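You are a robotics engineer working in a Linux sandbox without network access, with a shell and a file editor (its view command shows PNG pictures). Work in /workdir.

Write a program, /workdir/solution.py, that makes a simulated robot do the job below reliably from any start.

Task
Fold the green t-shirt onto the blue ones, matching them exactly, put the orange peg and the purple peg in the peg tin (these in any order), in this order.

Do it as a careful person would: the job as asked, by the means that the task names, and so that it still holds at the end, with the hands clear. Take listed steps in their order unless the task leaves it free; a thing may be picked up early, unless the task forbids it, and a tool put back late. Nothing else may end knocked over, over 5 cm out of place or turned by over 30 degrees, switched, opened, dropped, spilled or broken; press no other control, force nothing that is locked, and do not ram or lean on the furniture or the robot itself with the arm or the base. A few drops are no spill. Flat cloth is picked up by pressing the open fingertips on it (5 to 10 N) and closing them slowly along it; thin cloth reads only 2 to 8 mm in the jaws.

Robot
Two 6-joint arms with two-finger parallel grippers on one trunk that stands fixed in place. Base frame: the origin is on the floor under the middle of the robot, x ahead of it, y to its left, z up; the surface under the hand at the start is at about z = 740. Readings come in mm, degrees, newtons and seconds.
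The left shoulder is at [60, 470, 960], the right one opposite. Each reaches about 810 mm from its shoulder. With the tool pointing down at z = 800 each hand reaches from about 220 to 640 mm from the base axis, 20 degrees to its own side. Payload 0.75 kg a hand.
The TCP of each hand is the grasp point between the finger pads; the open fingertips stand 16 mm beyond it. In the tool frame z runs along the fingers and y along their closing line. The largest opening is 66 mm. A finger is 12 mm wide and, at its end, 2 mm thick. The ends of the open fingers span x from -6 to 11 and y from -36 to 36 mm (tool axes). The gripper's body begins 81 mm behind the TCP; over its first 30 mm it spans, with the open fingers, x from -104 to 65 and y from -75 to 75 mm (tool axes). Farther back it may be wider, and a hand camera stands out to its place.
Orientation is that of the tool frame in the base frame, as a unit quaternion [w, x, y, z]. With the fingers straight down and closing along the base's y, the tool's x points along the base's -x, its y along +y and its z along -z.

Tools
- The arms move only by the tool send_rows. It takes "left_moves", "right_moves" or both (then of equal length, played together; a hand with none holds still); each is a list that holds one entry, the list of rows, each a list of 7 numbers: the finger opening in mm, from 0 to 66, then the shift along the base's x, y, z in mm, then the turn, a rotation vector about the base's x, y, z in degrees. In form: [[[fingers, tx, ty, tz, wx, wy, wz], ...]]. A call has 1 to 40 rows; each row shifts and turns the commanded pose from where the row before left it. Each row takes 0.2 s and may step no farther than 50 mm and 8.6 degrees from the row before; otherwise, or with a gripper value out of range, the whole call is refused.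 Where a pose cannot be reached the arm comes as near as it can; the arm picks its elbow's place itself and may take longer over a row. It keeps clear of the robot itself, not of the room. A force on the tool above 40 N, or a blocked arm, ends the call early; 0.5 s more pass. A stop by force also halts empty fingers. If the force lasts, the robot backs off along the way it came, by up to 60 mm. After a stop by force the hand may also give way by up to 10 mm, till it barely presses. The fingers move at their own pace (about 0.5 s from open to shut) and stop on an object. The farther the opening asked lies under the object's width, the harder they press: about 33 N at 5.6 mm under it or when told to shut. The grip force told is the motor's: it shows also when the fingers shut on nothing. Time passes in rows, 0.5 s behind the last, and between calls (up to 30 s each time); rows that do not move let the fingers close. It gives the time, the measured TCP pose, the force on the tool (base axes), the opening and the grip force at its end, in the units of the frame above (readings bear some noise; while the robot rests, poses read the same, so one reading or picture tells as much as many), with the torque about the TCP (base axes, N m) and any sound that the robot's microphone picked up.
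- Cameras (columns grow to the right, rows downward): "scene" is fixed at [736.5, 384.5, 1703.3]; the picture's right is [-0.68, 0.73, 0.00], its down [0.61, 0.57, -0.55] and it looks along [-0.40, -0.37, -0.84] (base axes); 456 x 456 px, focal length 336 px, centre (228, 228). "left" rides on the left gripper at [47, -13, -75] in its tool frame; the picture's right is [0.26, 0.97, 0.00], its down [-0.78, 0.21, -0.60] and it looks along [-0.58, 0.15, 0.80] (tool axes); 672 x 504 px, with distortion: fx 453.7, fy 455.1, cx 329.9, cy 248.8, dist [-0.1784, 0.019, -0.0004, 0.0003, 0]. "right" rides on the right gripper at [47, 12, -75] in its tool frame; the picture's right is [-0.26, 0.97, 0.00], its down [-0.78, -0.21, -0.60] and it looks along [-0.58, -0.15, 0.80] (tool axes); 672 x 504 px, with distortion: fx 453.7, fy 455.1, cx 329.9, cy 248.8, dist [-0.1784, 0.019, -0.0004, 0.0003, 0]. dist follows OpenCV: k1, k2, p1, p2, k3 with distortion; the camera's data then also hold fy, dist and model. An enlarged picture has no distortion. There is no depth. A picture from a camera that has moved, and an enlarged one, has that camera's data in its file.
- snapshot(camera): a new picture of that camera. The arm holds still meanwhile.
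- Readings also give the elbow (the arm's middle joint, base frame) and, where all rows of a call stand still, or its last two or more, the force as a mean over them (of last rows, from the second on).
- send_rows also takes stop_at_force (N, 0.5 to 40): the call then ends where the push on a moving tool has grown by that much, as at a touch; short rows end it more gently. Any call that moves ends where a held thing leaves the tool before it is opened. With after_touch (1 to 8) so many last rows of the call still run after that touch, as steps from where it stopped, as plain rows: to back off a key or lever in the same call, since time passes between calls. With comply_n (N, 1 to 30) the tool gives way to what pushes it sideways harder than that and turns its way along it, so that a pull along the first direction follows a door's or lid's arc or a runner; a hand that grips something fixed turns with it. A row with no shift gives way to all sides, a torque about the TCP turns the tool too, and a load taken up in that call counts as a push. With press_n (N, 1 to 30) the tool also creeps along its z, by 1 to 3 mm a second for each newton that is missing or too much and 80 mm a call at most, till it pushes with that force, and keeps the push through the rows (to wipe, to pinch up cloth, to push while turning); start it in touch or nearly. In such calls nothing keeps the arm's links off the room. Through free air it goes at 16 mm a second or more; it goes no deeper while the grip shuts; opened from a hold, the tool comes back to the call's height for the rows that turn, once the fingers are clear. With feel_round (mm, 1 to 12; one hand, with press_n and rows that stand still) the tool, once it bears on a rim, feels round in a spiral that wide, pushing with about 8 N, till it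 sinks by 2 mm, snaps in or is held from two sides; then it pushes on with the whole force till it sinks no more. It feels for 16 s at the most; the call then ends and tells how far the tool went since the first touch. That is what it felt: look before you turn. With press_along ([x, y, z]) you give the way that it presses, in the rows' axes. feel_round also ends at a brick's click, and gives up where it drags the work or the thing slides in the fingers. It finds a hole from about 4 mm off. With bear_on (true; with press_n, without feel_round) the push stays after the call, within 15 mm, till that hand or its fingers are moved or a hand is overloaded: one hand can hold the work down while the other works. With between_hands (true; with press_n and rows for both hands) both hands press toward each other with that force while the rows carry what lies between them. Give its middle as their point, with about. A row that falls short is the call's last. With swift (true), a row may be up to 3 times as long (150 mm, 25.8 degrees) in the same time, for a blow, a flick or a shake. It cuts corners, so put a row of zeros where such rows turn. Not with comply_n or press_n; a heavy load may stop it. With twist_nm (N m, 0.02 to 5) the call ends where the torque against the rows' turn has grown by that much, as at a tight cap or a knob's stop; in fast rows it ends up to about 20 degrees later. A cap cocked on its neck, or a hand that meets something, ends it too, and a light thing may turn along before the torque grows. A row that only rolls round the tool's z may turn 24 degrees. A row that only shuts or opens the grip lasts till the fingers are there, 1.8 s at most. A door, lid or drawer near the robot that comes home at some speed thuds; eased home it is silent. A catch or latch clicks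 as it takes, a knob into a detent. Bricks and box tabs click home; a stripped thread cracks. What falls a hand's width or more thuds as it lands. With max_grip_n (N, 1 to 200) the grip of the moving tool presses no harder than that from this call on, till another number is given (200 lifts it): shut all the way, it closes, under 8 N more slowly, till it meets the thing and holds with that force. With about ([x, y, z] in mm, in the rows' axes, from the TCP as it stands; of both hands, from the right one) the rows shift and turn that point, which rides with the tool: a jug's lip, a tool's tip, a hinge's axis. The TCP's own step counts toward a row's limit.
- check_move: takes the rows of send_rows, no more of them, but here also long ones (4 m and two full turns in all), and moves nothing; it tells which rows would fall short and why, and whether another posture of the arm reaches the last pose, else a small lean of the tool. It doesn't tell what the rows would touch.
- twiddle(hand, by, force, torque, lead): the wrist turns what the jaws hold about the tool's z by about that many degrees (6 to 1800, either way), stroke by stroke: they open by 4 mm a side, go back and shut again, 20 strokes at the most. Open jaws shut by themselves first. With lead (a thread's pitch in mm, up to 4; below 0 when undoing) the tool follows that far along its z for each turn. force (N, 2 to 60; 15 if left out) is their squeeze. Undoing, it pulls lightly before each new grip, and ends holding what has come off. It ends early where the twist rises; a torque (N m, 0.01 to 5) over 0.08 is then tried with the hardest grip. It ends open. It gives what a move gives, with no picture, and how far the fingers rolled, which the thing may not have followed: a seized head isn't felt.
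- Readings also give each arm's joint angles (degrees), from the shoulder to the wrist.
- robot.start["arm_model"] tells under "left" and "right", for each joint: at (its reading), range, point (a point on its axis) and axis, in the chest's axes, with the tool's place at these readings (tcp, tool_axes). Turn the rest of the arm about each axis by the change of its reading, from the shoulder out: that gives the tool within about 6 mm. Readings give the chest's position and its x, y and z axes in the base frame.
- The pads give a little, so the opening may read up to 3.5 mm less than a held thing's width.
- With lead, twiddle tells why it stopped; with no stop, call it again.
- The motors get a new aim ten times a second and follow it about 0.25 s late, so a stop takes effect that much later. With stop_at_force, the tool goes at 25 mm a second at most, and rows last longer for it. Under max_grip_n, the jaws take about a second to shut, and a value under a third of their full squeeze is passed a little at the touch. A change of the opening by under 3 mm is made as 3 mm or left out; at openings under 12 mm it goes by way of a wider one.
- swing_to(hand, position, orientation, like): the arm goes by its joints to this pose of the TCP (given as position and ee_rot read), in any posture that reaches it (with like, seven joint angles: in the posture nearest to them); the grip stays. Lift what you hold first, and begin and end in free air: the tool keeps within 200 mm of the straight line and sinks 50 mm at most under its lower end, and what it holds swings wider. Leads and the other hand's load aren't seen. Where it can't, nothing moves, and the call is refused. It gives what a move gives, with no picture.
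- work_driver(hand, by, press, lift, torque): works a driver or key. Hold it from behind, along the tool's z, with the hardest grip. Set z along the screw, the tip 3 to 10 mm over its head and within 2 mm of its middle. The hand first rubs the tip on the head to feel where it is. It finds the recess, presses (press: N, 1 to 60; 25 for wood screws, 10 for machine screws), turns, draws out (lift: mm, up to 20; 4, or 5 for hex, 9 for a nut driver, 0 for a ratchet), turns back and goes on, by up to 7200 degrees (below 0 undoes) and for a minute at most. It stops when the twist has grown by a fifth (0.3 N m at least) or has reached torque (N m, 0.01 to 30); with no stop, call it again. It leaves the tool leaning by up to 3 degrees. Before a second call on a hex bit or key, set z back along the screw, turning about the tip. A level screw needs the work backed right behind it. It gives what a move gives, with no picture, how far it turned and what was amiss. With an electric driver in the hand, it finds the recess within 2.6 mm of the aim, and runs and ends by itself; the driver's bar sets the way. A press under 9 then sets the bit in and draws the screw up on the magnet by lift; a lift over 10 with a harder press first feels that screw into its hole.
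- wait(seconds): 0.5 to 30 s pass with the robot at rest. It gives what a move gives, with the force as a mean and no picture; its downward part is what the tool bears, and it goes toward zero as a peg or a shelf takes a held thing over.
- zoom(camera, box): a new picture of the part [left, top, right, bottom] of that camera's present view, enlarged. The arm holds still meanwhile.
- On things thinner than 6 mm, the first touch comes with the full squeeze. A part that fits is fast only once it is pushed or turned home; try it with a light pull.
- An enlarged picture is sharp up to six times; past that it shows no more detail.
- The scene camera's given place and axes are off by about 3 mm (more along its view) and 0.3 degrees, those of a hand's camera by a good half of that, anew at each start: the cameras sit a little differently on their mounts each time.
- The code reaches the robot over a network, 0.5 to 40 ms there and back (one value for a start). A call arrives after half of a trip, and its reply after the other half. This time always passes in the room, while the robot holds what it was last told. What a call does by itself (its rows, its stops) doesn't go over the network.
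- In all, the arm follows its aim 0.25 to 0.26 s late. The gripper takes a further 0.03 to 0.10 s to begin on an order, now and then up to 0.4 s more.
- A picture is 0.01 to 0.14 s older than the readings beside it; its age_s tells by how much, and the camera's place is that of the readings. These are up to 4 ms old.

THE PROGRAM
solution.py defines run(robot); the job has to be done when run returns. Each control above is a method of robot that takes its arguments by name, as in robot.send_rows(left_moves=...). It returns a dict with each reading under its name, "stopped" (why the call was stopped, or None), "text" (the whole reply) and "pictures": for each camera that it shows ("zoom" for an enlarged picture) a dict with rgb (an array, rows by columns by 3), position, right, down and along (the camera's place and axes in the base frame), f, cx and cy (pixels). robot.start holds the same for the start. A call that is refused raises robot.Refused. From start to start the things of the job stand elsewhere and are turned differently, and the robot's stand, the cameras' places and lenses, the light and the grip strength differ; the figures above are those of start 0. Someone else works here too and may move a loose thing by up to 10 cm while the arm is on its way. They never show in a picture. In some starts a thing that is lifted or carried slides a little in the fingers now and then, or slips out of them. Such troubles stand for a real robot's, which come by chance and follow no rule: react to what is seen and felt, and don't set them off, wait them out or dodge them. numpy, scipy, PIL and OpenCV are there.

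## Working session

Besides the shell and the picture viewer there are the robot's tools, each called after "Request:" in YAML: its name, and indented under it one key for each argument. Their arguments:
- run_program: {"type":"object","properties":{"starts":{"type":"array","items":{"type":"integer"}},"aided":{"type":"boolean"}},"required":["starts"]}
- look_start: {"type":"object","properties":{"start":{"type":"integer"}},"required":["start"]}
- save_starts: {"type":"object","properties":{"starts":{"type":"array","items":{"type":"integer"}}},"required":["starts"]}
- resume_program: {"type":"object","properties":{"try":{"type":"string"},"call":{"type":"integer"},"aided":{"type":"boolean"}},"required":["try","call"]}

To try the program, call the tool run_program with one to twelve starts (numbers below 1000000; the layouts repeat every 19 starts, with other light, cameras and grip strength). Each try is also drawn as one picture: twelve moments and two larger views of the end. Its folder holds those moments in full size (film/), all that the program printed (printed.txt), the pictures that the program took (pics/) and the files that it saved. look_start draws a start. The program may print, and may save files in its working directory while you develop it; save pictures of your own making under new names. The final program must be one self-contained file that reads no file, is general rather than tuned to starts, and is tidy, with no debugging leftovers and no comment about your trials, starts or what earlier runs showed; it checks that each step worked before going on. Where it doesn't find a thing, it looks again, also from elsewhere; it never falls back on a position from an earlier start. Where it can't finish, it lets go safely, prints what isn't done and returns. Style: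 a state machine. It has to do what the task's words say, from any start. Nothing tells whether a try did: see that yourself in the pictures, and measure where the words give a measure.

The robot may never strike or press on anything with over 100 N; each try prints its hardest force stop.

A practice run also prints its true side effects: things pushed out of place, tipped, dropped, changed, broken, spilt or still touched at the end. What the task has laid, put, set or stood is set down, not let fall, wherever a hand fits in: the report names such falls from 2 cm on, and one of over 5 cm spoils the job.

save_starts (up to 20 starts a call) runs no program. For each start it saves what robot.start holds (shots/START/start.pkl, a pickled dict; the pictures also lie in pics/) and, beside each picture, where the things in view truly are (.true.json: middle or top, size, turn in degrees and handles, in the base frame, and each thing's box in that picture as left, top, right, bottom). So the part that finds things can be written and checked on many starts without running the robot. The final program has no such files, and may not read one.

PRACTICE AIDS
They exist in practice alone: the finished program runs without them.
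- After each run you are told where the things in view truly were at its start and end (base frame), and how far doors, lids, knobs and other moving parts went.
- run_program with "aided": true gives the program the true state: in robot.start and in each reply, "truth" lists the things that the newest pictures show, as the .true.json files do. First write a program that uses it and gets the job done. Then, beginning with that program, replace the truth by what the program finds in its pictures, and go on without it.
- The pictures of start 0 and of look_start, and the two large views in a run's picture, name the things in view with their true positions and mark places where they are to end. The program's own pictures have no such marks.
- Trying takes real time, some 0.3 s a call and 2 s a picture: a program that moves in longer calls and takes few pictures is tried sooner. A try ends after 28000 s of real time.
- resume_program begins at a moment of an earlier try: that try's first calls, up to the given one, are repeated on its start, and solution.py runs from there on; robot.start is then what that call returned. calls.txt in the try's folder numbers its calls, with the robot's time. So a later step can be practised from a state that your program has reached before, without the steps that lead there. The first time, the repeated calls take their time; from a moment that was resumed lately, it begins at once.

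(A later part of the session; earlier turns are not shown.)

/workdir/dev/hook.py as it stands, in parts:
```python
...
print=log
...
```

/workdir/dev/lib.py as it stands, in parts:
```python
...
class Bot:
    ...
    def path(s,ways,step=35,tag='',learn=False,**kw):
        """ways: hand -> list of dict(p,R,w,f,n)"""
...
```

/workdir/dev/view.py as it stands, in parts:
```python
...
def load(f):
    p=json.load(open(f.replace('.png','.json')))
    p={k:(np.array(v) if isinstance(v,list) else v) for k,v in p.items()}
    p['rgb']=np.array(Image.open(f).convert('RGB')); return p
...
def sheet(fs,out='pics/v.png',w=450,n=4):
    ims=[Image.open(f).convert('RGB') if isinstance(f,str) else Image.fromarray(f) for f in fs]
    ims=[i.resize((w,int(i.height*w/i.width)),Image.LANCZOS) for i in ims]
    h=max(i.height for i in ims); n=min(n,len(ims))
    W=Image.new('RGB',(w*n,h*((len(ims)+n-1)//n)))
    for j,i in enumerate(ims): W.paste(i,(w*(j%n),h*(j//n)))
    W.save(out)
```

View /workdir/pics/v.png

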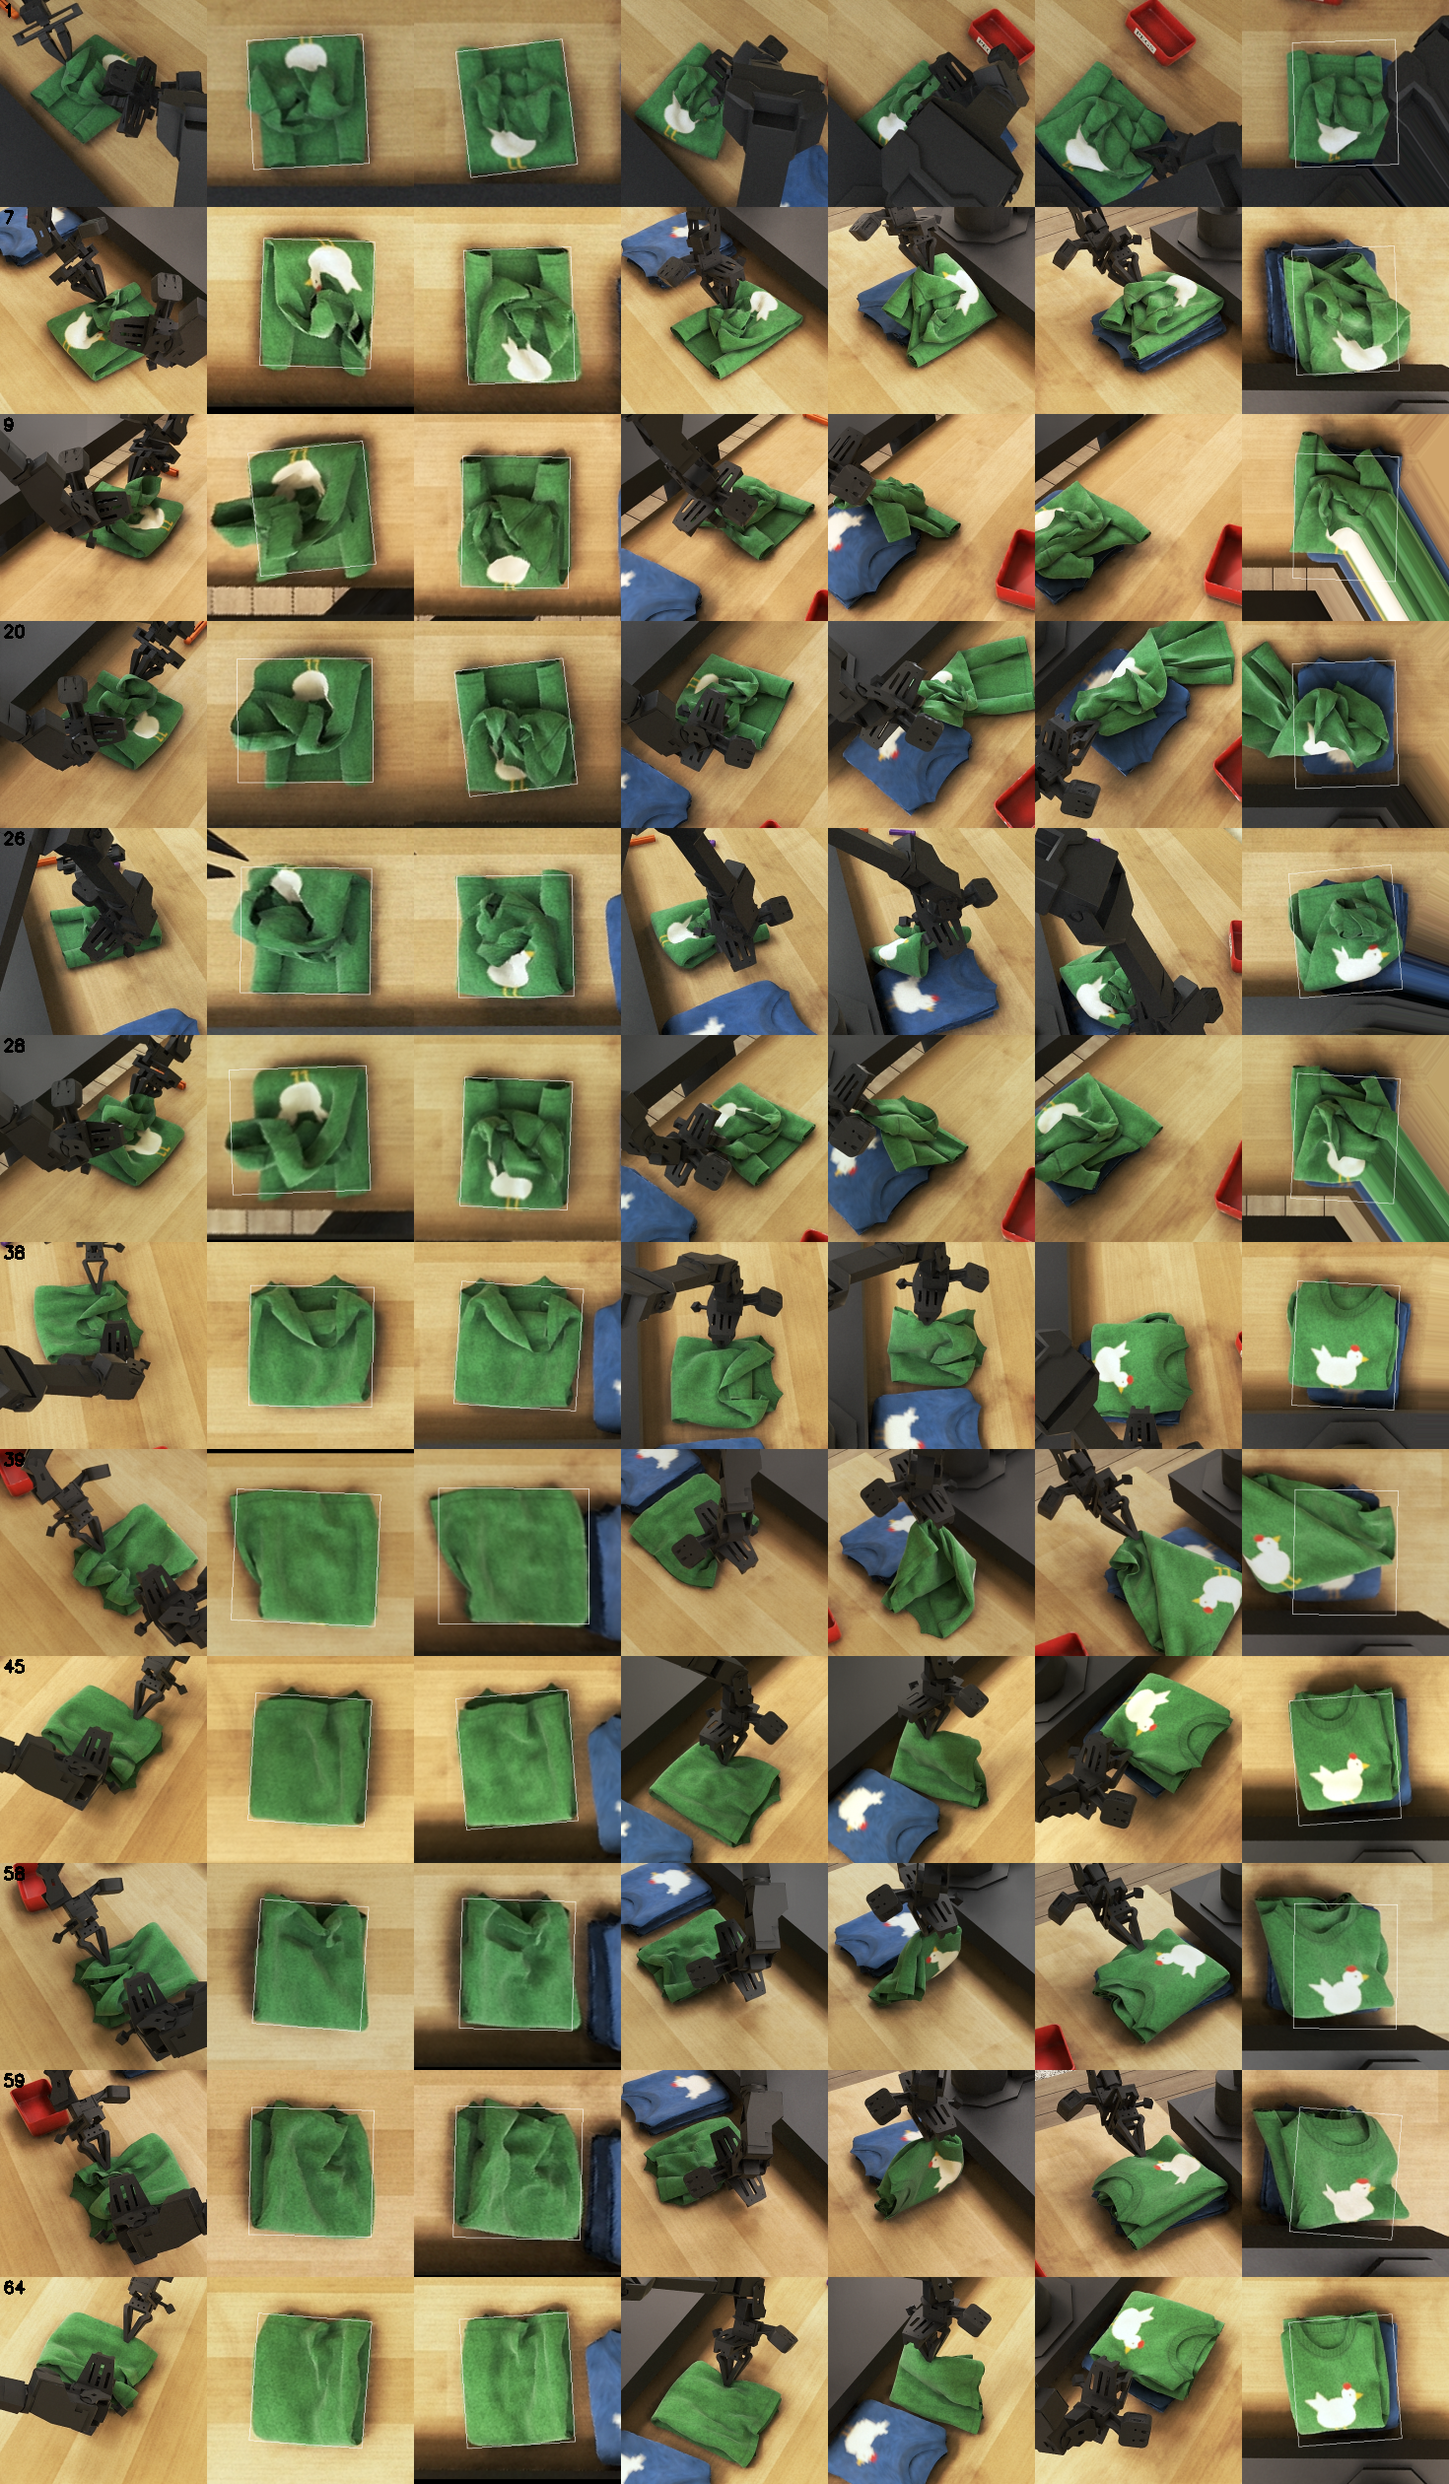

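```bash
cd /workdir; python3 dev/seq.py 018 38,45,58,59,64 380 packet:0 over laid end; for s in 38 45 58; do echo == $s; grep -n "" runs/018_start$s/log.txt | sed -n '/FOLD_HEM/,$p' | cut -d: -f2- | cut -c1-210; done
```

```text
== 38
  42.0 STATE FOLD_HEM call 25
  46.1   travel<hover r tip=[ 263. -122.  801.] e=[-2. -3. -7.] Fz=2 w=54.3 
  47.1   hover<pinch r tip=[ 265. -118.  780.] e=[ 0.  1. -2.] Fz=2 w=54.3 
  47.1 SEE shift [-0. -1.  0.]
  48.5   touch_down<pinch r tip=[ 266. -120.  748.] e=[ 1.  0. -1.] Fz=3 w=54.3 
  50.0   touch_down<pinch r tip=[ 266. -120.  740.] e=[1. 0. 6.] Fz=19 w=55.1 press 
  50.7   pinch<fold_hem r tip=[ 267. -118.  739.] e=[0. 0. 0.] Fz=1 w=44.7 press STOP stopped in row 2 (right hand): the force on the tool passed its limit at 46 N (the readings are from after the stop); the co
  53.4   fold_hem<run r tip=[ 260. -106.  751.] e=[-6. -9. -5.] Fz=1 w=5.2 
  55.8   travel<hover l tip=[269.  73. 797.] e=[ -3.  -0. -10.] Fz=2 w=54.3 
  56.7   hover<pinch l tip=[270.  72. 777.] e=[-2. -1. -5.] Fz=2 w=54.3 
  56.7 SEE shift [ -2. -28.   0.]
  58.1   touch_down<pinch l tip=[274.  37. 752.] e=[ 4. -7.  2.] Fz=-0 w=54.3 
  59.6   touch_down<pinch l tip=[274.  36. 742.] e=[ 5. -9.  5.] Fz=11 w=54.9 press 
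  61.3   pinch<fold_hem l tip=[275.   8. 743.] e=[ 7. -9.  6.] Fz=10 w=6.2 press 
  63.7   fold_hem<run l tip=[267.   8. 757.] e=[ -2. -12.   1.] Fz=2 w=5.7 
  71.5   fold_hem<run r tip=[ 532. -110.  767.] e=[-3. -4. -8.] Fz=2 w=4.7 
  71.5   fold_hem<run l tip=[538.   8. 775.] e=[ 0. -3.  0.] Fz=1 w=5.5 
  71.5 NOTE halved | true hem [573, -76, 794] [596, -7, 744] neck [604, -23, 742] top 809
  74.6   fold_hem<run r tip=[ 534. -190.  851.] e=[ -5.  -5. -14.] Fz=-2 w=23.7 
  74.6   fold_hem<run l tip=[544.  90. 860.] e=[-4. -1. -5.] Fz=-2 w=24.4 
  74.6 STATE BRING_ALONGSIDE call 42
  82.8   park<bring_alongside l tip=[363. 169. 940.] e=[-1.  3. -0.] Fz=0 w=24.4 
  82.8   park<bring_alongside r tip=[ 364. -168.  943.] e=[ 0. -3.  3.] Fz=-3 w=23.7 
  82.8 SEE blue scene (299,-433,-2.8) | true [295.0, -439.0, 771.0] -93.0
  86.8   park<find_shirt r tip=[ 296. -704.  938.] e=[ 3. -1. -2.] Fz=-1 w=23.7 
  86.8 SEE packet (501,-42,-1.0) [101.  99. 101.] share 0.91 | true hem [584, -90, 762] [597, -7, 743] neck [604, -23, 742] top 794
  91.3   travel<bring_alongside r tip=[496. -46. 797.] e=[ -5.  -3. -13.] Fz=2 w=66.0 
  92.7   touch_down<bring_alongside r tip=[498. -44. 756.] e=[-3. -1. -3.] Fz=1 w=66.0 
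  94.2   touch_down<bring_alongside r tip=[499. -43. 748.] e=[-3. -1.  7.] Fz=8 w=65.8 press 
  98.8   bring_alongside<run r tip=[ 323. -214.  748.] e=[ 8. 10.  2.] Fz=11 w=65.5 press 
 100.1   bring_alongside<run r tip=[ 326. -213.  810.] e=[  3.   1. -10.] Fz=-3 w=66.0 
 100.1 STATE BRING_ALONGSIDE call 51
 104.0   park<find_shirt r tip=[ 293. -706.  929.] e=[ -0.  -3. -11.] Fz=-1 w=66.0 
 104.0 SEE packet (330,-215,-3.7) [100. 101. 100.] share 0.89 | true hem [404, -266, 762] [425, -185, 743] neck [431, -201, 742] top 790
 104.0 STATE STACK call 53
 108.1   travel<hover r tip=[ 335. -124.  825.] e=[-1.  1. -8.] Fz=1 w=66.0 
 109.0   hover<pinch r tip=[ 333. -123.  805.] e=[-2.  1. -4.] Fz=2 w=66.0 
 109.0 SEE shift [4. 5. 0.]
 110.6   touch_down<pinch r tip=[ 342. -113.  756.] e=[3. 6. 1.] Fz=2 w=66.0 
 112.2   touch_down<pinch r tip=[ 343. -112.  746.] e=[4. 8. 2.] Fz=8 w=65.5 press 
 113.9   pinch<stack r tip=[ 344. -139.  745.] e=[ 7. 13.  2.] Fz=8 w=7.0 press 
 113.9 NOTE grabbed | true hem [405, -264, 762] [429, -186, 744] neck [432, -201, 742] top 789
 117.4   stack<run r tip=[ 320. -257.  878.] e=[ 2. -2. -9.] Fz=-1 w=4.4 
 117.4 NOTE over | true hem [401, -274, 766] [401, -242, 809] neck [415, -237, 804] top 890
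 122.0   stack<run r tip=[ 304. -510.  787.] e=[ 11.  -7. -11.] Fz=6 w=4.4 
 122.0 NOTE laid | true hem [391, -356, 790] [408, -438, 787] neck [404, -433, 791] top 817
 124.7   stack<run r tip=[ 292. -570.  901.] e=[ 2. -5. -8.] Fz=-3 w=24.4 
 124.7 STATE SQUARE_UP call 65
 127.7   park<square_up r tip=[ 293. -233.  931.] e=[ 0.  3. -9.] Fz=-2 w=24.4 
 127.7 SEE end (314,-427,-2.5) [97. 95. 97.] share 0.90 | true hem [414, -361, 780] [409, -449, 786] neck [406, -441, 789] top 817
 127.7    END centre on pile [14.  7.] yaw 0.2 extent [-86. -98.] [121. 111.]
 127.7 Traceback (most recent call last):
  File "solution.py", line 1099, in run
    JOB[0]=job; job.run(FIRST[0]); log('FINISHED')
                ~~~~~~~^^^^^^^^^^
  File "solution.py", line 651, in run
    state = getattr(self, state.name.lower())()
  File "solution.py", line 1082, in g
    if st.name in STOP_AT: raise Trouble('dev stop')
                           ^^^^^^^^^^^^^^^^^^^^^^^^^
<run_path>.Trouble: dev stop

== 45
  43.2 STATE FOLD_HEM call 25
  47.3   travel<hover r tip=[279. -94. 803.] e=[-3. -1. -4.] Fz=2 w=54.0 
  48.2   hover<pinch r tip=[279. -92. 779.] e=[-3.  1. -3.] Fz=2 w=54.0 
  48.2 SEE shift [-0.  1.  0.]
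  49.6   touch_down<pinch r tip=[282. -92. 749.] e=[ 0.  0. -0.] Fz=2 w=54.0 
  51.1   touch_down<pinch r tip=[282. -92. 743.] e=[0. 0. 7.] Fz=17 w=54.5 press 
  52.9   pinch<fold_hem r tip=[289. -59. 744.] e=[8. 6. 3.] Fz=9 w=4.3 press 
  55.2   fold_hem<run r tip=[286. -65. 753.] e=[ 4.  3. -3.] Fz=2 w=4.2 
  57.5   travel<hover l tip=[280.  65. 807.] e=[ 1.  0. -1.] Fz=1 w=54.2 
  58.4   hover<pinch l tip=[278.  65. 781.] e=[-1.  0. -1.] Fz=2 w=54.2 
  58.4 SEE shift [-0.  7.  0.]
  59.8   touch_down<pinch l tip=[278.  72. 748.] e=[-0.  0. -1.] Fz=3 w=54.2 
  61.3   touch_down<pinch l tip=[279.  71. 742.] e=[-0. -0. 10.] Fz=20 w=54.7 press 
  63.0   pinch<fold_hem l tip=[285.  39. 744.] e=[ 5. -6.  3.] Fz=8 w=8.6 press 
  65.6   fold_hem<run l tip=[281.  45. 752.] e=[ 2. -2. -4.] Fz=1 w=3.5 
  73.4   fold_hem<run r tip=[575. -65. 771.] e=[ 4. -3. -4.] Fz=2 w=4.1 
  73.4   fold_hem<run l tip=[572.  52. 771.] e=[ 3. -1. -4.] Fz=3 w=3.4 
  73.4 NOTE halved | true hem [634, -46, 751] [628, 37, 758] neck [636, -14, 742] top 788
  76.0   fold_hem<run r tip=[ 580. -146.  856.] e=[-0. -4. -9.] Fz=-2 w=24.1 
  76.0   fold_hem<run l tip=[574. 136. 854.] e=[ -1.   3. -11.] Fz=-3 w=24.4 
  76.0 STATE BRING_ALONGSIDE call 42
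  84.2   park<bring_alongside l tip=[362. 167. 935.] e=[-2.  1. -5.] Fz=1 w=24.4 
  84.2   park<bring_alongside r tip=[ 365. -168.  938.] e=[ 1. -2. -2.] Fz=-0 w=24.1 
  84.2 SEE blue scene (302,-390,4.3) | true [299.0, -388.0, 771.0] -86.0
  88.2   park<find_shirt r tip=[ 293. -705.  943.] e=[-0. -2.  3.] Fz=-1 w=24.1 
  88.2 SEE packet (538,-9,-3.4) [ 95. 105.  95.] share 0.94 | true hem [631, -51, 747] [628, 35, 761] neck [635, -19, 742] top 784
  93.1   travel<bring_alongside r tip=[532.  -9. 796.] e=[ -6.   0. -14.] Fz=2 w=65.9 
  94.5   touch_down<bring_alongside r tip=[536.  -7. 757.] e=[-3.  2. -2.] Fz=3 w=65.9 
  96.1   touch_down<bring_alongside r tip=[538.  -5. 751.] e=[-0.  4. 10.] Fz=9 w=65.9 press 
 100.9   bring_alongside<run r tip=[ 327. -165.  748.] e=[12. 16.  3.] Fz=11 w=65.9 press 
 102.3   bring_alongside<run r tip=[ 335. -159.  810.] e=[  8.   6. -10.] Fz=-2 w=65.9 
 102.3 STATE BRING_ALONGSIDE call 51
 106.2   park<find_shirt r tip=[ 294. -707.  930.] e=[  1.  -3. -10.] Fz=-2 w=65.9 
 106.2 SEE packet (332,-172,4.6) [ 92. 108.  92.] share 0.96 | true hem [432, -198, 748] [414, -112, 761] neck [431, -166, 742] top 781
 106.2 STATE STACK call 53
 110.4   travel<hover r tip=[327. -87. 823.] e=[  2.   3. -11.] Fz=1 w=65.9 
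 111.3   hover<pinch r tip=[326. -88. 807.] e=[ 0.  2. -2.] Fz=1 w=65.9 
 111.3 SEE shift [-28.  -5.   0.]
 112.9   touch_down<pinch r tip=[300. -94. 755.] e=[ 2.  1. -0.] Fz=2 w=65.9 
 114.4   touch_down<pinch r tip=[300. -93. 749.] e=[2. 2. 5.] Fz=13 w=64.8 press 
 116.1   pinch<stack r tip=[ 306. -115.  747.] e=[ 6. 12.  2.] Fz=9 w=7.0 press 
 116.1 NOTE grabbed | true hem [431, -199, 747] [414, -101, 761] neck [431, -167, 742] top 779
 119.2   stack<run r tip=[ 295. -222.  862.] e=[ -0.  -1. -11.] Fz=-2 w=6.6 
 119.2 NOTE over | true hem [418, -195, 757] [373, -164, 815] neck [399, -173, 772] top 889
 123.2   stack<run r tip=[ 318. -453.  789.] e=[14. -0. -9.] Fz=8 w=7.4 
 123.2 NOTE laid | true hem [413, -305, 772] [419, -417, 788] neck [412, -345, 788] top 826
 125.9   stack<run r tip=[ 310. -514.  902.] e=[ 2. -1. -7.] Fz=-3 w=24.4 
 125.9 STATE SQUARE_UP call 65
 128.8   park<square_up r tip=[ 294. -702.  936.] e=[ 1.  1. -4.] Fz=0 w=24.4 
 128.8 SEE end (322,-392,7.0) [ 96. 105.  96.] share 0.90 | true hem [414, -315, 772] [420, -428, 787] neck [412, -353, 788] top 824
 128.8    END centre on pile [20. -4.] yaw 2.8 extent [ -97. -102.] [136.  97.]
 128.8 Traceback (most recent call last):
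  File "solution.py", line 1099, in run
    JOB[0]=job; job.run(FIRST[0]); log('FINISHED')
                ~~~~~~~^^^^^^^^^^
  File "solution.py", line 651, in run
    state = getattr(self, state.name.lower())()
  File "solution.py", line 1082, in g
    if st.name in STOP_AT: raise Trouble('dev stop')
                           ^^^^^^^^^^^^^^^^^^^^^^^^^
<run_path>.Trouble: dev stop

== 58
  40.7 STATE FOLD_HEM call 25
  43.5   travel<hover r tip=[268. -95. 806.] e=[-2. -0. -1.] Fz=2 w=53.9 
  44.4   hover<pinch r tip=[267. -93. 781.] e=[-2.  1. -1.] Fz=2 w=53.9 
  44.4 SEE shift [0. 5. 0.]
  45.8   touch_down<pinch r tip=[274. -83. 753.] e=[4. 6. 4.] Fz=2 w=53.9 
  47.4   touch_down<pinch r tip=[275. -80. 744.] e=[5. 8. 3.] Fz=9 w=53.6 press 
  49.1   pinch<fold_hem r tip=[276. -57. 746.] e=[7. 5. 4.] Fz=10 w=6.6 press 
  51.5   fold_hem<run r tip=[272. -61. 756.] e=[ 3.  4. -0.] Fz=2 w=5.0 
  54.6   travel<hover l tip=[268.  61. 803.] e=[-2. -1. -4.] Fz=2 w=54.2 
  55.6   hover<pinch l tip=[269.  61. 781.] e=[-1. -1. -1.] Fz=2 w=54.2 
  55.6 SEE shift [-0.  2.  0.]
  57.0   touch_down<pinch l tip=[271.  65. 749.] e=[ 1.  1. -0.] Fz=2 w=54.2 
  58.5   touch_down<pinch l tip=[271.  64. 742.] e=[1. 0. 8.] Fz=16 w=54.9 press 
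  60.3   pinch<fold_hem l tip=[277.  30. 743.] e=[ 7. -6.  4.] Fz=9 w=4.7 press 
  62.6   fold_hem<run l tip=[275.  33. 755.] e=[ 5. -6. -1.] Fz=1 w=4.6 
  70.4   fold_hem<run r tip=[562. -67. 773.] e=[ 3. -1. -2.] Fz=2 w=4.7 
  70.4   fold_hem<run l tip=[564.  40. 773.] e=[ 4.  1. -2.] Fz=2 w=4.4 
  70.4 NOTE halved | true hem [613, -53, 763] [619, 8, 775] neck [619, -37, 742] top 807
  73.3   fold_hem<run r tip=[ 565. -149.  858.] e=[-2. -4. -7.] Fz=-2 w=23.7 
  73.3   fold_hem<run l tip=[567. 121. 859.] e=[-0.  3. -6.] Fz=-2 w=24.4 
  73.3 STATE BRING_ALONGSIDE call 42
  80.7   park<bring_alongside l tip=[464. 324. 941.] e=[0. 1. 0.] Fz=0 w=24.4 
  80.7   park<bring_alongside r tip=[ 371. -586.  944.] e=[ 1. -3.  4.] Fz=-0 w=23.7 
  80.7 SEE blue scene (303,-429,-0.5) | true [307.0, -436.0, 771.0] -89.0
  82.9   park<find_shirt l tip=[493. 472. 940.] e=[ 3.  2. -1.] Fz=-1 w=24.4 
  82.9 SEE packet (523,-17,-3.9) [ 88. 102.  88.] share 0.87 | true hem [617, -66, 760] [630, 19, 757] neck [619, -38, 742] top 796
  87.1   travel<bring_alongside r tip=[520. -13. 801.] e=[-3.  4. -9.] Fz=1 w=66.0 
  88.4   touch_down<bring_alongside r tip=[517. -17. 756.] e=[-6. -0. -3.] Fz=4 w=65.9 
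  90.0   touch_down<bring_alongside r tip=[517. -17. 754.] e=[-6.  0. 11.] Fz=10 w=65.9 press 
  95.1   bring_alongside<run r tip=[ 322. -209.  749.] e=[ 8. 11.  2.] Fz=12 w=66.0 press 
  96.5   bring_alongside<run r tip=[ 325. -209.  813.] e=[ 2.  0. -7.] Fz=-2 w=66.0 
  96.5 STATE BRING_ALONGSIDE call 51
  98.4   park<find_shirt r tip=[ 372. -360.  938.] e=[ 2. -3. -2.] Fz=-2 w=66.0 
  98.4 SEE packet (328,-212,-1.4) [ 93. 106.  93.] share 0.88 | true hem [427, -262, 757] [434, -169, 756] neck [425, -227, 742] top 790
  98.4 STATE STACK call 53
 100.9   travel<hover r tip=[ 324. -131.  833.] e=[ -6.   3. -11.] Fz=1 w=66.0 
 101.9   hover<pinch r tip=[ 328. -136.  814.] e=[-2. -2. -4.] Fz=2 w=66.0 
 101.9 SEE shift [-29.   7.   0.]
 103.5   touch_down<pinch r tip=[ 303. -126.  765.] e=[ 2.  0. -1.] Fz=1 w=66.0 
 105.1   touch_down<pinch r tip=[ 303. -126.  754.] e=[2. 0. 2.] Fz=8 w=64.6 press 
 106.8   pinch<stack r tip=[ 305. -148.  740.] e=[5. 6. 7.] Fz=5 w=7.7 
 106.8 NOTE grabbed | true hem [427, -265, 755] [436, -165, 756] neck [426, -228, 742] top 786
 110.0   stack<run r tip=[ 302. -247.  875.] e=[3. 1. 1.] Fz=-1 w=6.1 
 110.0 NOTE over | true hem [426, -278, 758] [398, -205, 815] neck [404, -233, 772] top 899
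 114.3   stack<run r tip=[ 313. -501.  797.] e=[ 14. -10.  -1.] Fz=1 w=4.8 
 114.3 NOTE laid | true hem [409, -334, 759] [413, -429, 788] neck [407, -381, 796] top 829
 117.0   stack<run r tip=[ 302. -559.  914.] e=[ 3. -7.  4.] Fz=-3 w=23.8 
 117.0 STATE SQUARE_UP call 65
 119.5   park<square_up r tip=[ 374. -588.  949.] e=[ 4. -5.  9.] Fz=-1 w=23.8 
 119.5 SEE end (325,-396,12.5) [104. 117. 104.] share 0.67 | true hem [409, -333, 759] [413, -429, 788] neck [407, -380, 795] top 825
 119.5    END centre on pile [21. 33.] yaw 13.0 extent [-86. -91.] [134. 167.]
 119.5 Traceback (most recent call last):
  File "solution.py", line 1099, in run
    JOB[0]=job; job.run(FIRST[0]); log('FINISHED')
                ~~~~~~~^^^^^^^^^^
  File "solution.py", line 651, in run
    state = getattr(self, state.name.lower())()
  File "solution.py", line 1082, in g
    if st.name in STOP_AT: raise Trouble('dev stop')
                           ^^^^^^^^^^^^^^^^^^^^^^^^^
<run_path>.Trouble: dev stop
```

View /workdir/pics/v.png

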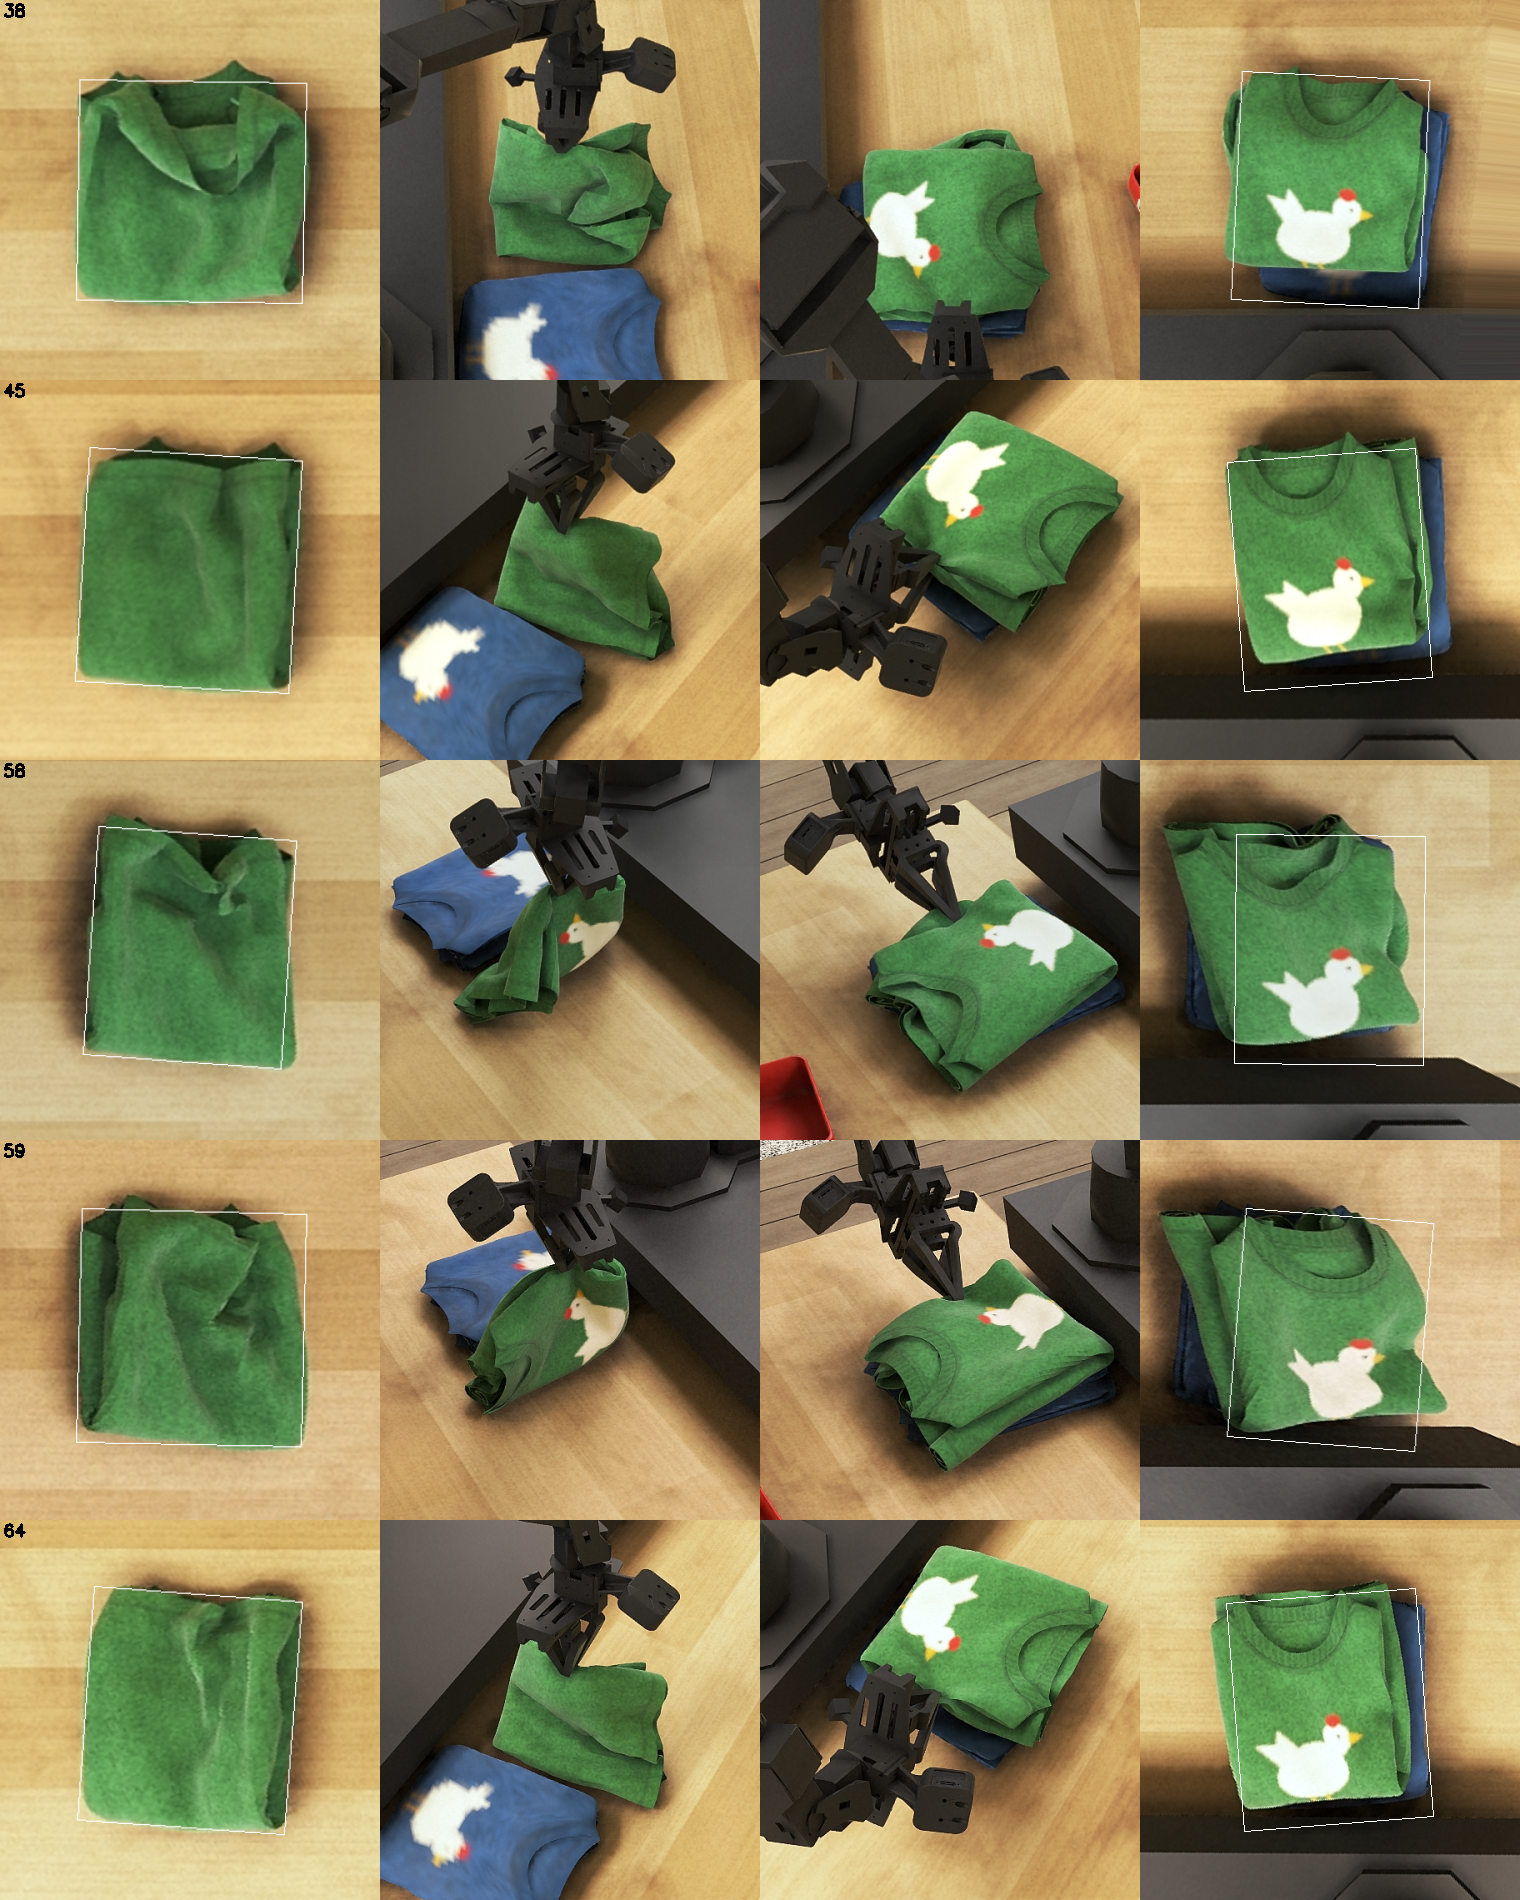

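```bash
cd /workdir && ls runs | tr '\n' ' '; echo; f=$(ls -d runs/013* | head -1); sed -n '/^def half/,/^def [a-z]*[^f](/p' $f/solution.py | head -60; tail -30 $f/solution.py; cat runs/018_start45/printed.txt | head -40; nproc
```

```text
002_start0 003_start12 004_start9 005_start12 005_start9 006_start17 006_start8 006_start9 007_start7 008_start7 009_start7 010_start26 010_start45 010_start64 010_start7 011_start102 011_start26 011_start45 011_start64 011_start7 011_start83 012_start83 013_start102 013_start26 013_start45 013_start64 013_start7 013_start83 014_start159 014_start178 014_start197 014_start216 014_start235 014_start254 014_start273 014_start292 015_start26 015_start45 015_start64 015_start7 016_start24 016_start26 016_start3 016_start45 016_start49 016_start64 016_start66 016_start7 017_start0 017_start1 017_start19 017_start2 017_start21 017_start26 017_start31 017_start39 017_start45 017_start46 017_start50 017_start8 018_start1 018_start20 018_start26 018_start28 018_start38 018_start39 018_start45 018_start58 018_start59 018_start64 018_start7 018_start9 
def half(b,S,ug=22,vg=80,w0=50,H0=90,uend=400,zend=55,ax=135):
    H={'left':1,'right':-1}
    R0={h:ori(s*(ax-90),25,s*(ax+90)) for h,s in H.items()}
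    A1={h:S(ug,s*vg) for h,s in H.items()}; A={h:A1[h]+(w0/2-12)*hd(s*ax) for h,s in H.items()}
    b.path({h:[dict(p=S(120,s*150,150),R=ori(0))] for h,s in H.items()},learn=.7)
    b.path({h:[dict(p=A[h]+70*UP,R=R0[h])] for h,s in H.items()},learn=.7)
    pinch(b,{h:(A[h],R0[h],w0,A1[h]) for h in H},hover=35)
    b.shot()
    W={h:[] for h in H}
    for u,z,t in ((ug+15,45,0),(ug+70,H0*.8,.3),(ug+160,H0,.6),(ug+260,H0,.9),(uend-40,(H0+zend)/2,1),(uend,zend,1)):
        for h,s in H.items():
            p=S(u,s*(vg+5),z)
            W[h].append(dict(p=p,R=nat(h,p,yaw=s*(ax-90)) if t>0 else R0[h],step=30))
    b.path({h:W[h][:3] for h in W},tag='up',learn=.7); b.shot()
    b.path({h:W[h][3:] for h in W},tag='over'); b.shot()
    b.path({h:[dict(w=50,n=2),dict(p=b.a[h].want[0]+[15,H[h]*25,45])] for h in W},tag='let go')
def run(robot):
    H={'left':1,'right':-1}
    R0={h:ori(s*(ax-90),25,s*(ax+90)) for h,s in H.items()}
    A1={h:S(ug,s*vg) for h,s in H.items()}; A={h:A1[h]+(w0/2-12)*hd(s*ax) for h,s in H.items()}
    b.path({h:[dict(p=S(120,s*150,150),R=ori(0))] for h,s in H.items()},learn=.7)
    b.path({h:[dict(p=A[h]+70*UP,R=R0[h])] for h,s in H.items()},learn=.7)
    pinch(b,{h:(A[h],R0[h],w0,A1[h]) for h in H},hover=35)
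    b.shot()
    W={h:[] for h in H}
    for u,z,t in ((ug+15,45,0),(ug+70,H0*.8,.3),(ug+160,H0,.6),(ug+260,H0,.9),(uend-40,(H0+zend)/2,1),(uend,zend,1)):
        for h,s in H.items():
            p=S(u,s*(vg+5),z)
            W[h].append(dict(p=p,R=nat(h,p,yaw=s*(ax-90)) if t>0 else R0[h],step=30))
    b.path({h:W[h][:3] for h in W},tag='up',learn=.7); b.shot()
    b.path({h:W[h][3:] for h in W},tag='over'); b.shot()
    b.path({h:[dict(w=50,n=2),dict(p=b.a[h].want[0]+[15,H[h]*25,45])] for h in W},tag='let go')
def run(robot):
    b=Bot(robot)
    S=getS(b); park(b)
    du,over,H0,ax=[(15,0,90,135),(30,0,130,135),(45,0,60,135),(15,0,130,160),(30,0,90,160),(0,15,90,115)][VAR]
    for sg,h in ((-1,'right'),(1,'left')):
        side1(b,S,sg,h,du=du,over=over); park(b,[h])
        b.shot(); c=np.array(b.shirt['own_corners']); n=np.array(b.shirt['neck'])
        if sg<0:
            # frame from the unfolded side
            u=(n-c[1])[:2]; a=np.degrees(np.arctan2(u[1],u[0])-np.arctan2(-166.5,434))
        O=n-434*hd(a); O[2]=740
        S=lambda u,v,z=0,O=O,a=a: O+u*hd(a)+v*hd(a+90)+z*UP
    topview(b,'sides',c=(470,0))
    b.mark('sides')
    half(b,S,H0=H0,ax=ax); park(b); topview(b,'half',c=(470,0)); b.mark('half')
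2
```

```bash
cd /workdir && for s in 39 59 64; do echo == $s; sed -n '/FOLD_HEM/,$p' runs/018_start$s/log.txt | grep -E "SEE|NOTE|pinch<|END|STOP" | grep -v "hover\|touch_down" | cut -c1-190; done; python3 - <<'E'
import json,glob
f=sorted(glob.glob('/workdir/shots/0/pics/*scene*.true.json'))[0]
for o in json.load(open(f)): print(o)
E
```

```text
== 39
  45.2 SEE shift [-0. 17.  0.]
  49.8   pinch<fold_hem r tip=[290. -54. 745.] e=[10.  8.  4.] Fz=10 w=5.9 press 
  56.2 SEE shift None
  60.6   pinch<fold_hem l tip=[284.  40. 741.] e=[ 4. -9.  4.] Fz=9 w=4.6 press 
  70.7 NOTE halved | true hem [630, -60, 744] [581, 20, 805] neck [621, -29, 742] top 809
  81.8 SEE blue scene (310,-433,-0.9) | true [307.0, -436.0, 771.0] -89.0
  84.5 SEE packet (549,2,-2.6) [118. 108. 118.] share 0.81 | true hem [628, -67, 743] [643, 127, 751] neck [620, -36, 742] top 787
 100.2 SEE packet (333,-219,-0.0) [124. 111. 124.] share 0.78 | true hem [414, -280, 743] [416, -85, 751] neck [403, -250, 742] top 786
 103.6 SEE shift None
 108.2   pinch<stack r tip=[ 337. -133.  738.] e=[4. 5. 2.] Fz=8 w=2.3 press 
 108.2 NOTE grabbed | true hem [414, -280, 743] [400, -90, 751] neck [403, -250, 742] top 786
 112.3 NOTE over | true hem [414, -279, 745] [323, -235, 889] neck [403, -250, 742] top 941
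 117.3 NOTE laid | true hem [417, -287, 751] [382, -502, 806] neck [401, -251, 742] top 816
 122.5 SEE end (332,-394,-16.1) [124.  91. 124.] share 0.59 | true hem [416, -283, 746] [384, -527, 788] neck [402, -251, 742] top 812
 122.5    END centre on pile [22. 39.] yaw -15.2 extent [-85. -92.] [144. 191.]
    if st.name in STOP_AT: raise Trouble('dev stop')
== 59
  44.4 SEE shift [-0.  8.  0.]
  49.0   pinch<fold_hem r tip=[275. -71. 745.] e=[7. 8. 3.] Fz=8 w=8.1 press 
  55.6 SEE shift [ -0. -17.   0.]
  60.2   pinch<fold_hem l tip=[277.   9. 747.] e=[ 9. -9.  4.] Fz=9 w=4.3 press 
  70.3 NOTE halved | true hem [596, -63, 766] [587, -22, 750] neck [607, -25, 742] top 809
  80.3 SEE blue scene (286,-421,-4.7) | true [295.0, -422.0, 771.0] -92.0
  83.0 SEE packet (510,-29,-1.4) [101. 104. 101.] share 0.84 | true hem [598, -70, 753] [603, -19, 751] neck [607, -25, 742] top 782
  98.2 SEE packet (328,-202,-1.3) [104. 107. 104.] share 0.76 | true hem [420, -245, 755] [424, -192, 744] neck [428, -198, 742] top 783
 101.6 SEE shift [-22.   1.   0.]
 106.4   pinch<stack r tip=[ 313. -133.  742.] e=[5. 6. 7.] Fz=5 w=7.4 
 106.4 NOTE grabbed | true hem [421, -248, 755] [425, -188, 744] neck [429, -200, 742] top 781
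 110.0 NOTE over | true hem [417, -267, 764] [392, -229, 807] neck [403, -211, 803] top 910
 115.2 NOTE laid | true hem [396, -313, 767] [370, -400, 810] neck [390, -400, 810] top 828
 120.4 SEE end (292,-399,13.4) [112. 113. 112.] share 0.65 | true hem [396, -313, 766] [372, -400, 808] neck [391, -399, 808] top 821
 120.4    END centre on pile [ 5. 22.] yaw 18.1 extent [ -94. -123.] [120. 179.]
    if st.name in STOP_AT: raise Trouble('dev stop')
== 64
  50.1 SEE shift [0. 7. 0.]
  54.9   pinch<fold_hem r tip=[298. -54. 744.] e=[7. 5. 3.] Fz=7 w=8.8 press 
  60.5 SEE shift [-0.  1.  0.]
  65.2   pinch<fold_hem l tip=[297.  31. 744.] e=[ 7. -6.  5.] Fz=10 w=7.8 press 
  75.5 NOTE halved | true hem [645, -61, 755] [643, 38, 771] neck [640, -12, 742] top 796
  87.0 SEE blue scene (302,-386,4.6) | true [300.0, -388.0, 771.0] -86.0
  91.1 SEE packet (548,-15,-4.3) [ 93. 105.  93.] share 0.98 | true hem [645, -65, 749] [644, 40, 761] neck [638, -19, 742] top 784
 109.0 SEE packet (322,-174,3.4) [ 89. 106.  89.] share 0.99 | true hem [426, -208, 748] [409, -108, 761] neck [412, -165, 742] top 782
 114.1 SEE shift [-18.   2.   0.]
 119.0   pinch<stack r tip=[ 306. -118.  745.] e=[5. 7. 8.] Fz=5 w=6.8 
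 119.0 NOTE grabbed | true hem [427, -212, 748] [410, -108, 763] neck [414, -169, 742] top 782
 122.1 NOTE over | true hem [422, -217, 758] [386, -167, 838] neck [394, -185, 782] top 882
 126.2 NOTE laid | true hem [410, -290, 778] [416, -416, 788] neck [400, -350, 788] top 820
 131.9 SEE end (316,-370,6.1) [ 92. 106.  92.] share 0.86 | true hem [410, -290, 777] [417, -415, 788] neck [400, -348, 788] top 817
 131.9    END centre on pile [15. 15.] yaw 1.5 extent [-100.  -81.] [125. 113.]
    if st.name in STOP_AT: raise Trouble('dev stop')
time_s
things
```

```bash
cd /workdir && ls runs/013_start7; python3 - <<'E'
import sys,glob; sys.path.insert(0,'dev')
from view import *
fs=[]
for s in (7,26,45,64,83,102):
    T=sorted(glob.glob(f'runs/013_start{s}/*half*.png')); fs+=T[:1]
for s in (38,39,45,58,59,64):
    fs+=glob.glob(f'runs/018_start{s}/top_*_strip.png')[:1]
for s in (38,39,45,58,59,64):
    fs+=glob.glob(f'runs/018_start{s}/top_*_halved.png')[:1]
sheet(fs,w=300,n=6)
E
python3 - <<'E'
import json,glob
f=sorted(glob.glob('/workdir/shots/0/pics/*scene*.true.json'))[0]
for o in json.load(open(f))['things']: print(o)
E
```

```text
calls.txt
film
film.png
log.txt
mark_half.pkl
mark_sides.pkl
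pics
printed.txt
solution.py
top_half.png
top_sides.png
{'name': 'green t-shirt', 'centre': [413.0, -20.0, 742.0], 'corners': [[182.0, -187.0, 742.0], [528.0, -272.0, 743.0], [528.0, 232.0, 743.0], [182.0, 146.0, 742.0]], 'top_z': 748.0, 'own_corners': [[182.0, -187.0, 742.0], [182.0, 146.0, 742.0], [528.0, 232.0, 743.0], [528.0, -272.0, 743.0]], 'lies_open': 1.0, 'neck': [616.0, -20.0, 742.0], 'box': [128, 192, 279, 340]}
{'name': 'orange peg', 'centre': [314.0, 396.0, 748.0], 'size': [88.0, 17.0, 16.0], 'yaw': 149.0, 'tilt': 0, 'foot_top_z': [740.0, 756.0], 'box': [316, 317, 347, 331]}
{'name': 'wash tin', 'top': [575.0, -424.0, 744.0], 'size': [124.0, 79.0], 'yaw': -77.0}
{'name': 'purple peg', 'centre': [386.0, 224.0, 748.0], 'size': [88.0, 17.0, 16.0], 'yaw': -138.0, 'tilt': 0, 'foot_top_z': [740.0, 756.0], 'box': [266, 288, 273, 317]}
{'name': 'peg tin', 'centre': [575.0, -424.0, 762.0], 'size': [130.0, 85.0, 45.0], 'yaw': -77.0, 'tilt': 0, 'foot_top_z': [740.0, 785.0], 'box': [64, 198, 111, 235]}
{'name': 'folded blue t-shirt', 'centre': [295.0, -439.0, 771.0], 'size': [189.0, 229.0, 21.0], 'yaw': -93.0, 'tilt': 0, 'foot_top_z': [761.0, 782.0], 'box': [115, 144, 183, 195]}
{'name': 'folded blue t-shirt', 'centre': [293.0, -439.0, 750.0], 'size': [189.0, 229.0, 21.0], 'yaw': -96.0, 'tilt': 0, 'foot_top_z': [738.0, 762.0], 'box': [120, 166, 186, 198]}
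{'name': 'potted basil', 'centre': [797.0, -710.0, 822.0], 'size': [118.0, 118.0, 165.0], 'yaw': -90.0, 'tilt': 0, 'foot_top_z': [740.0, 905.0]}
```

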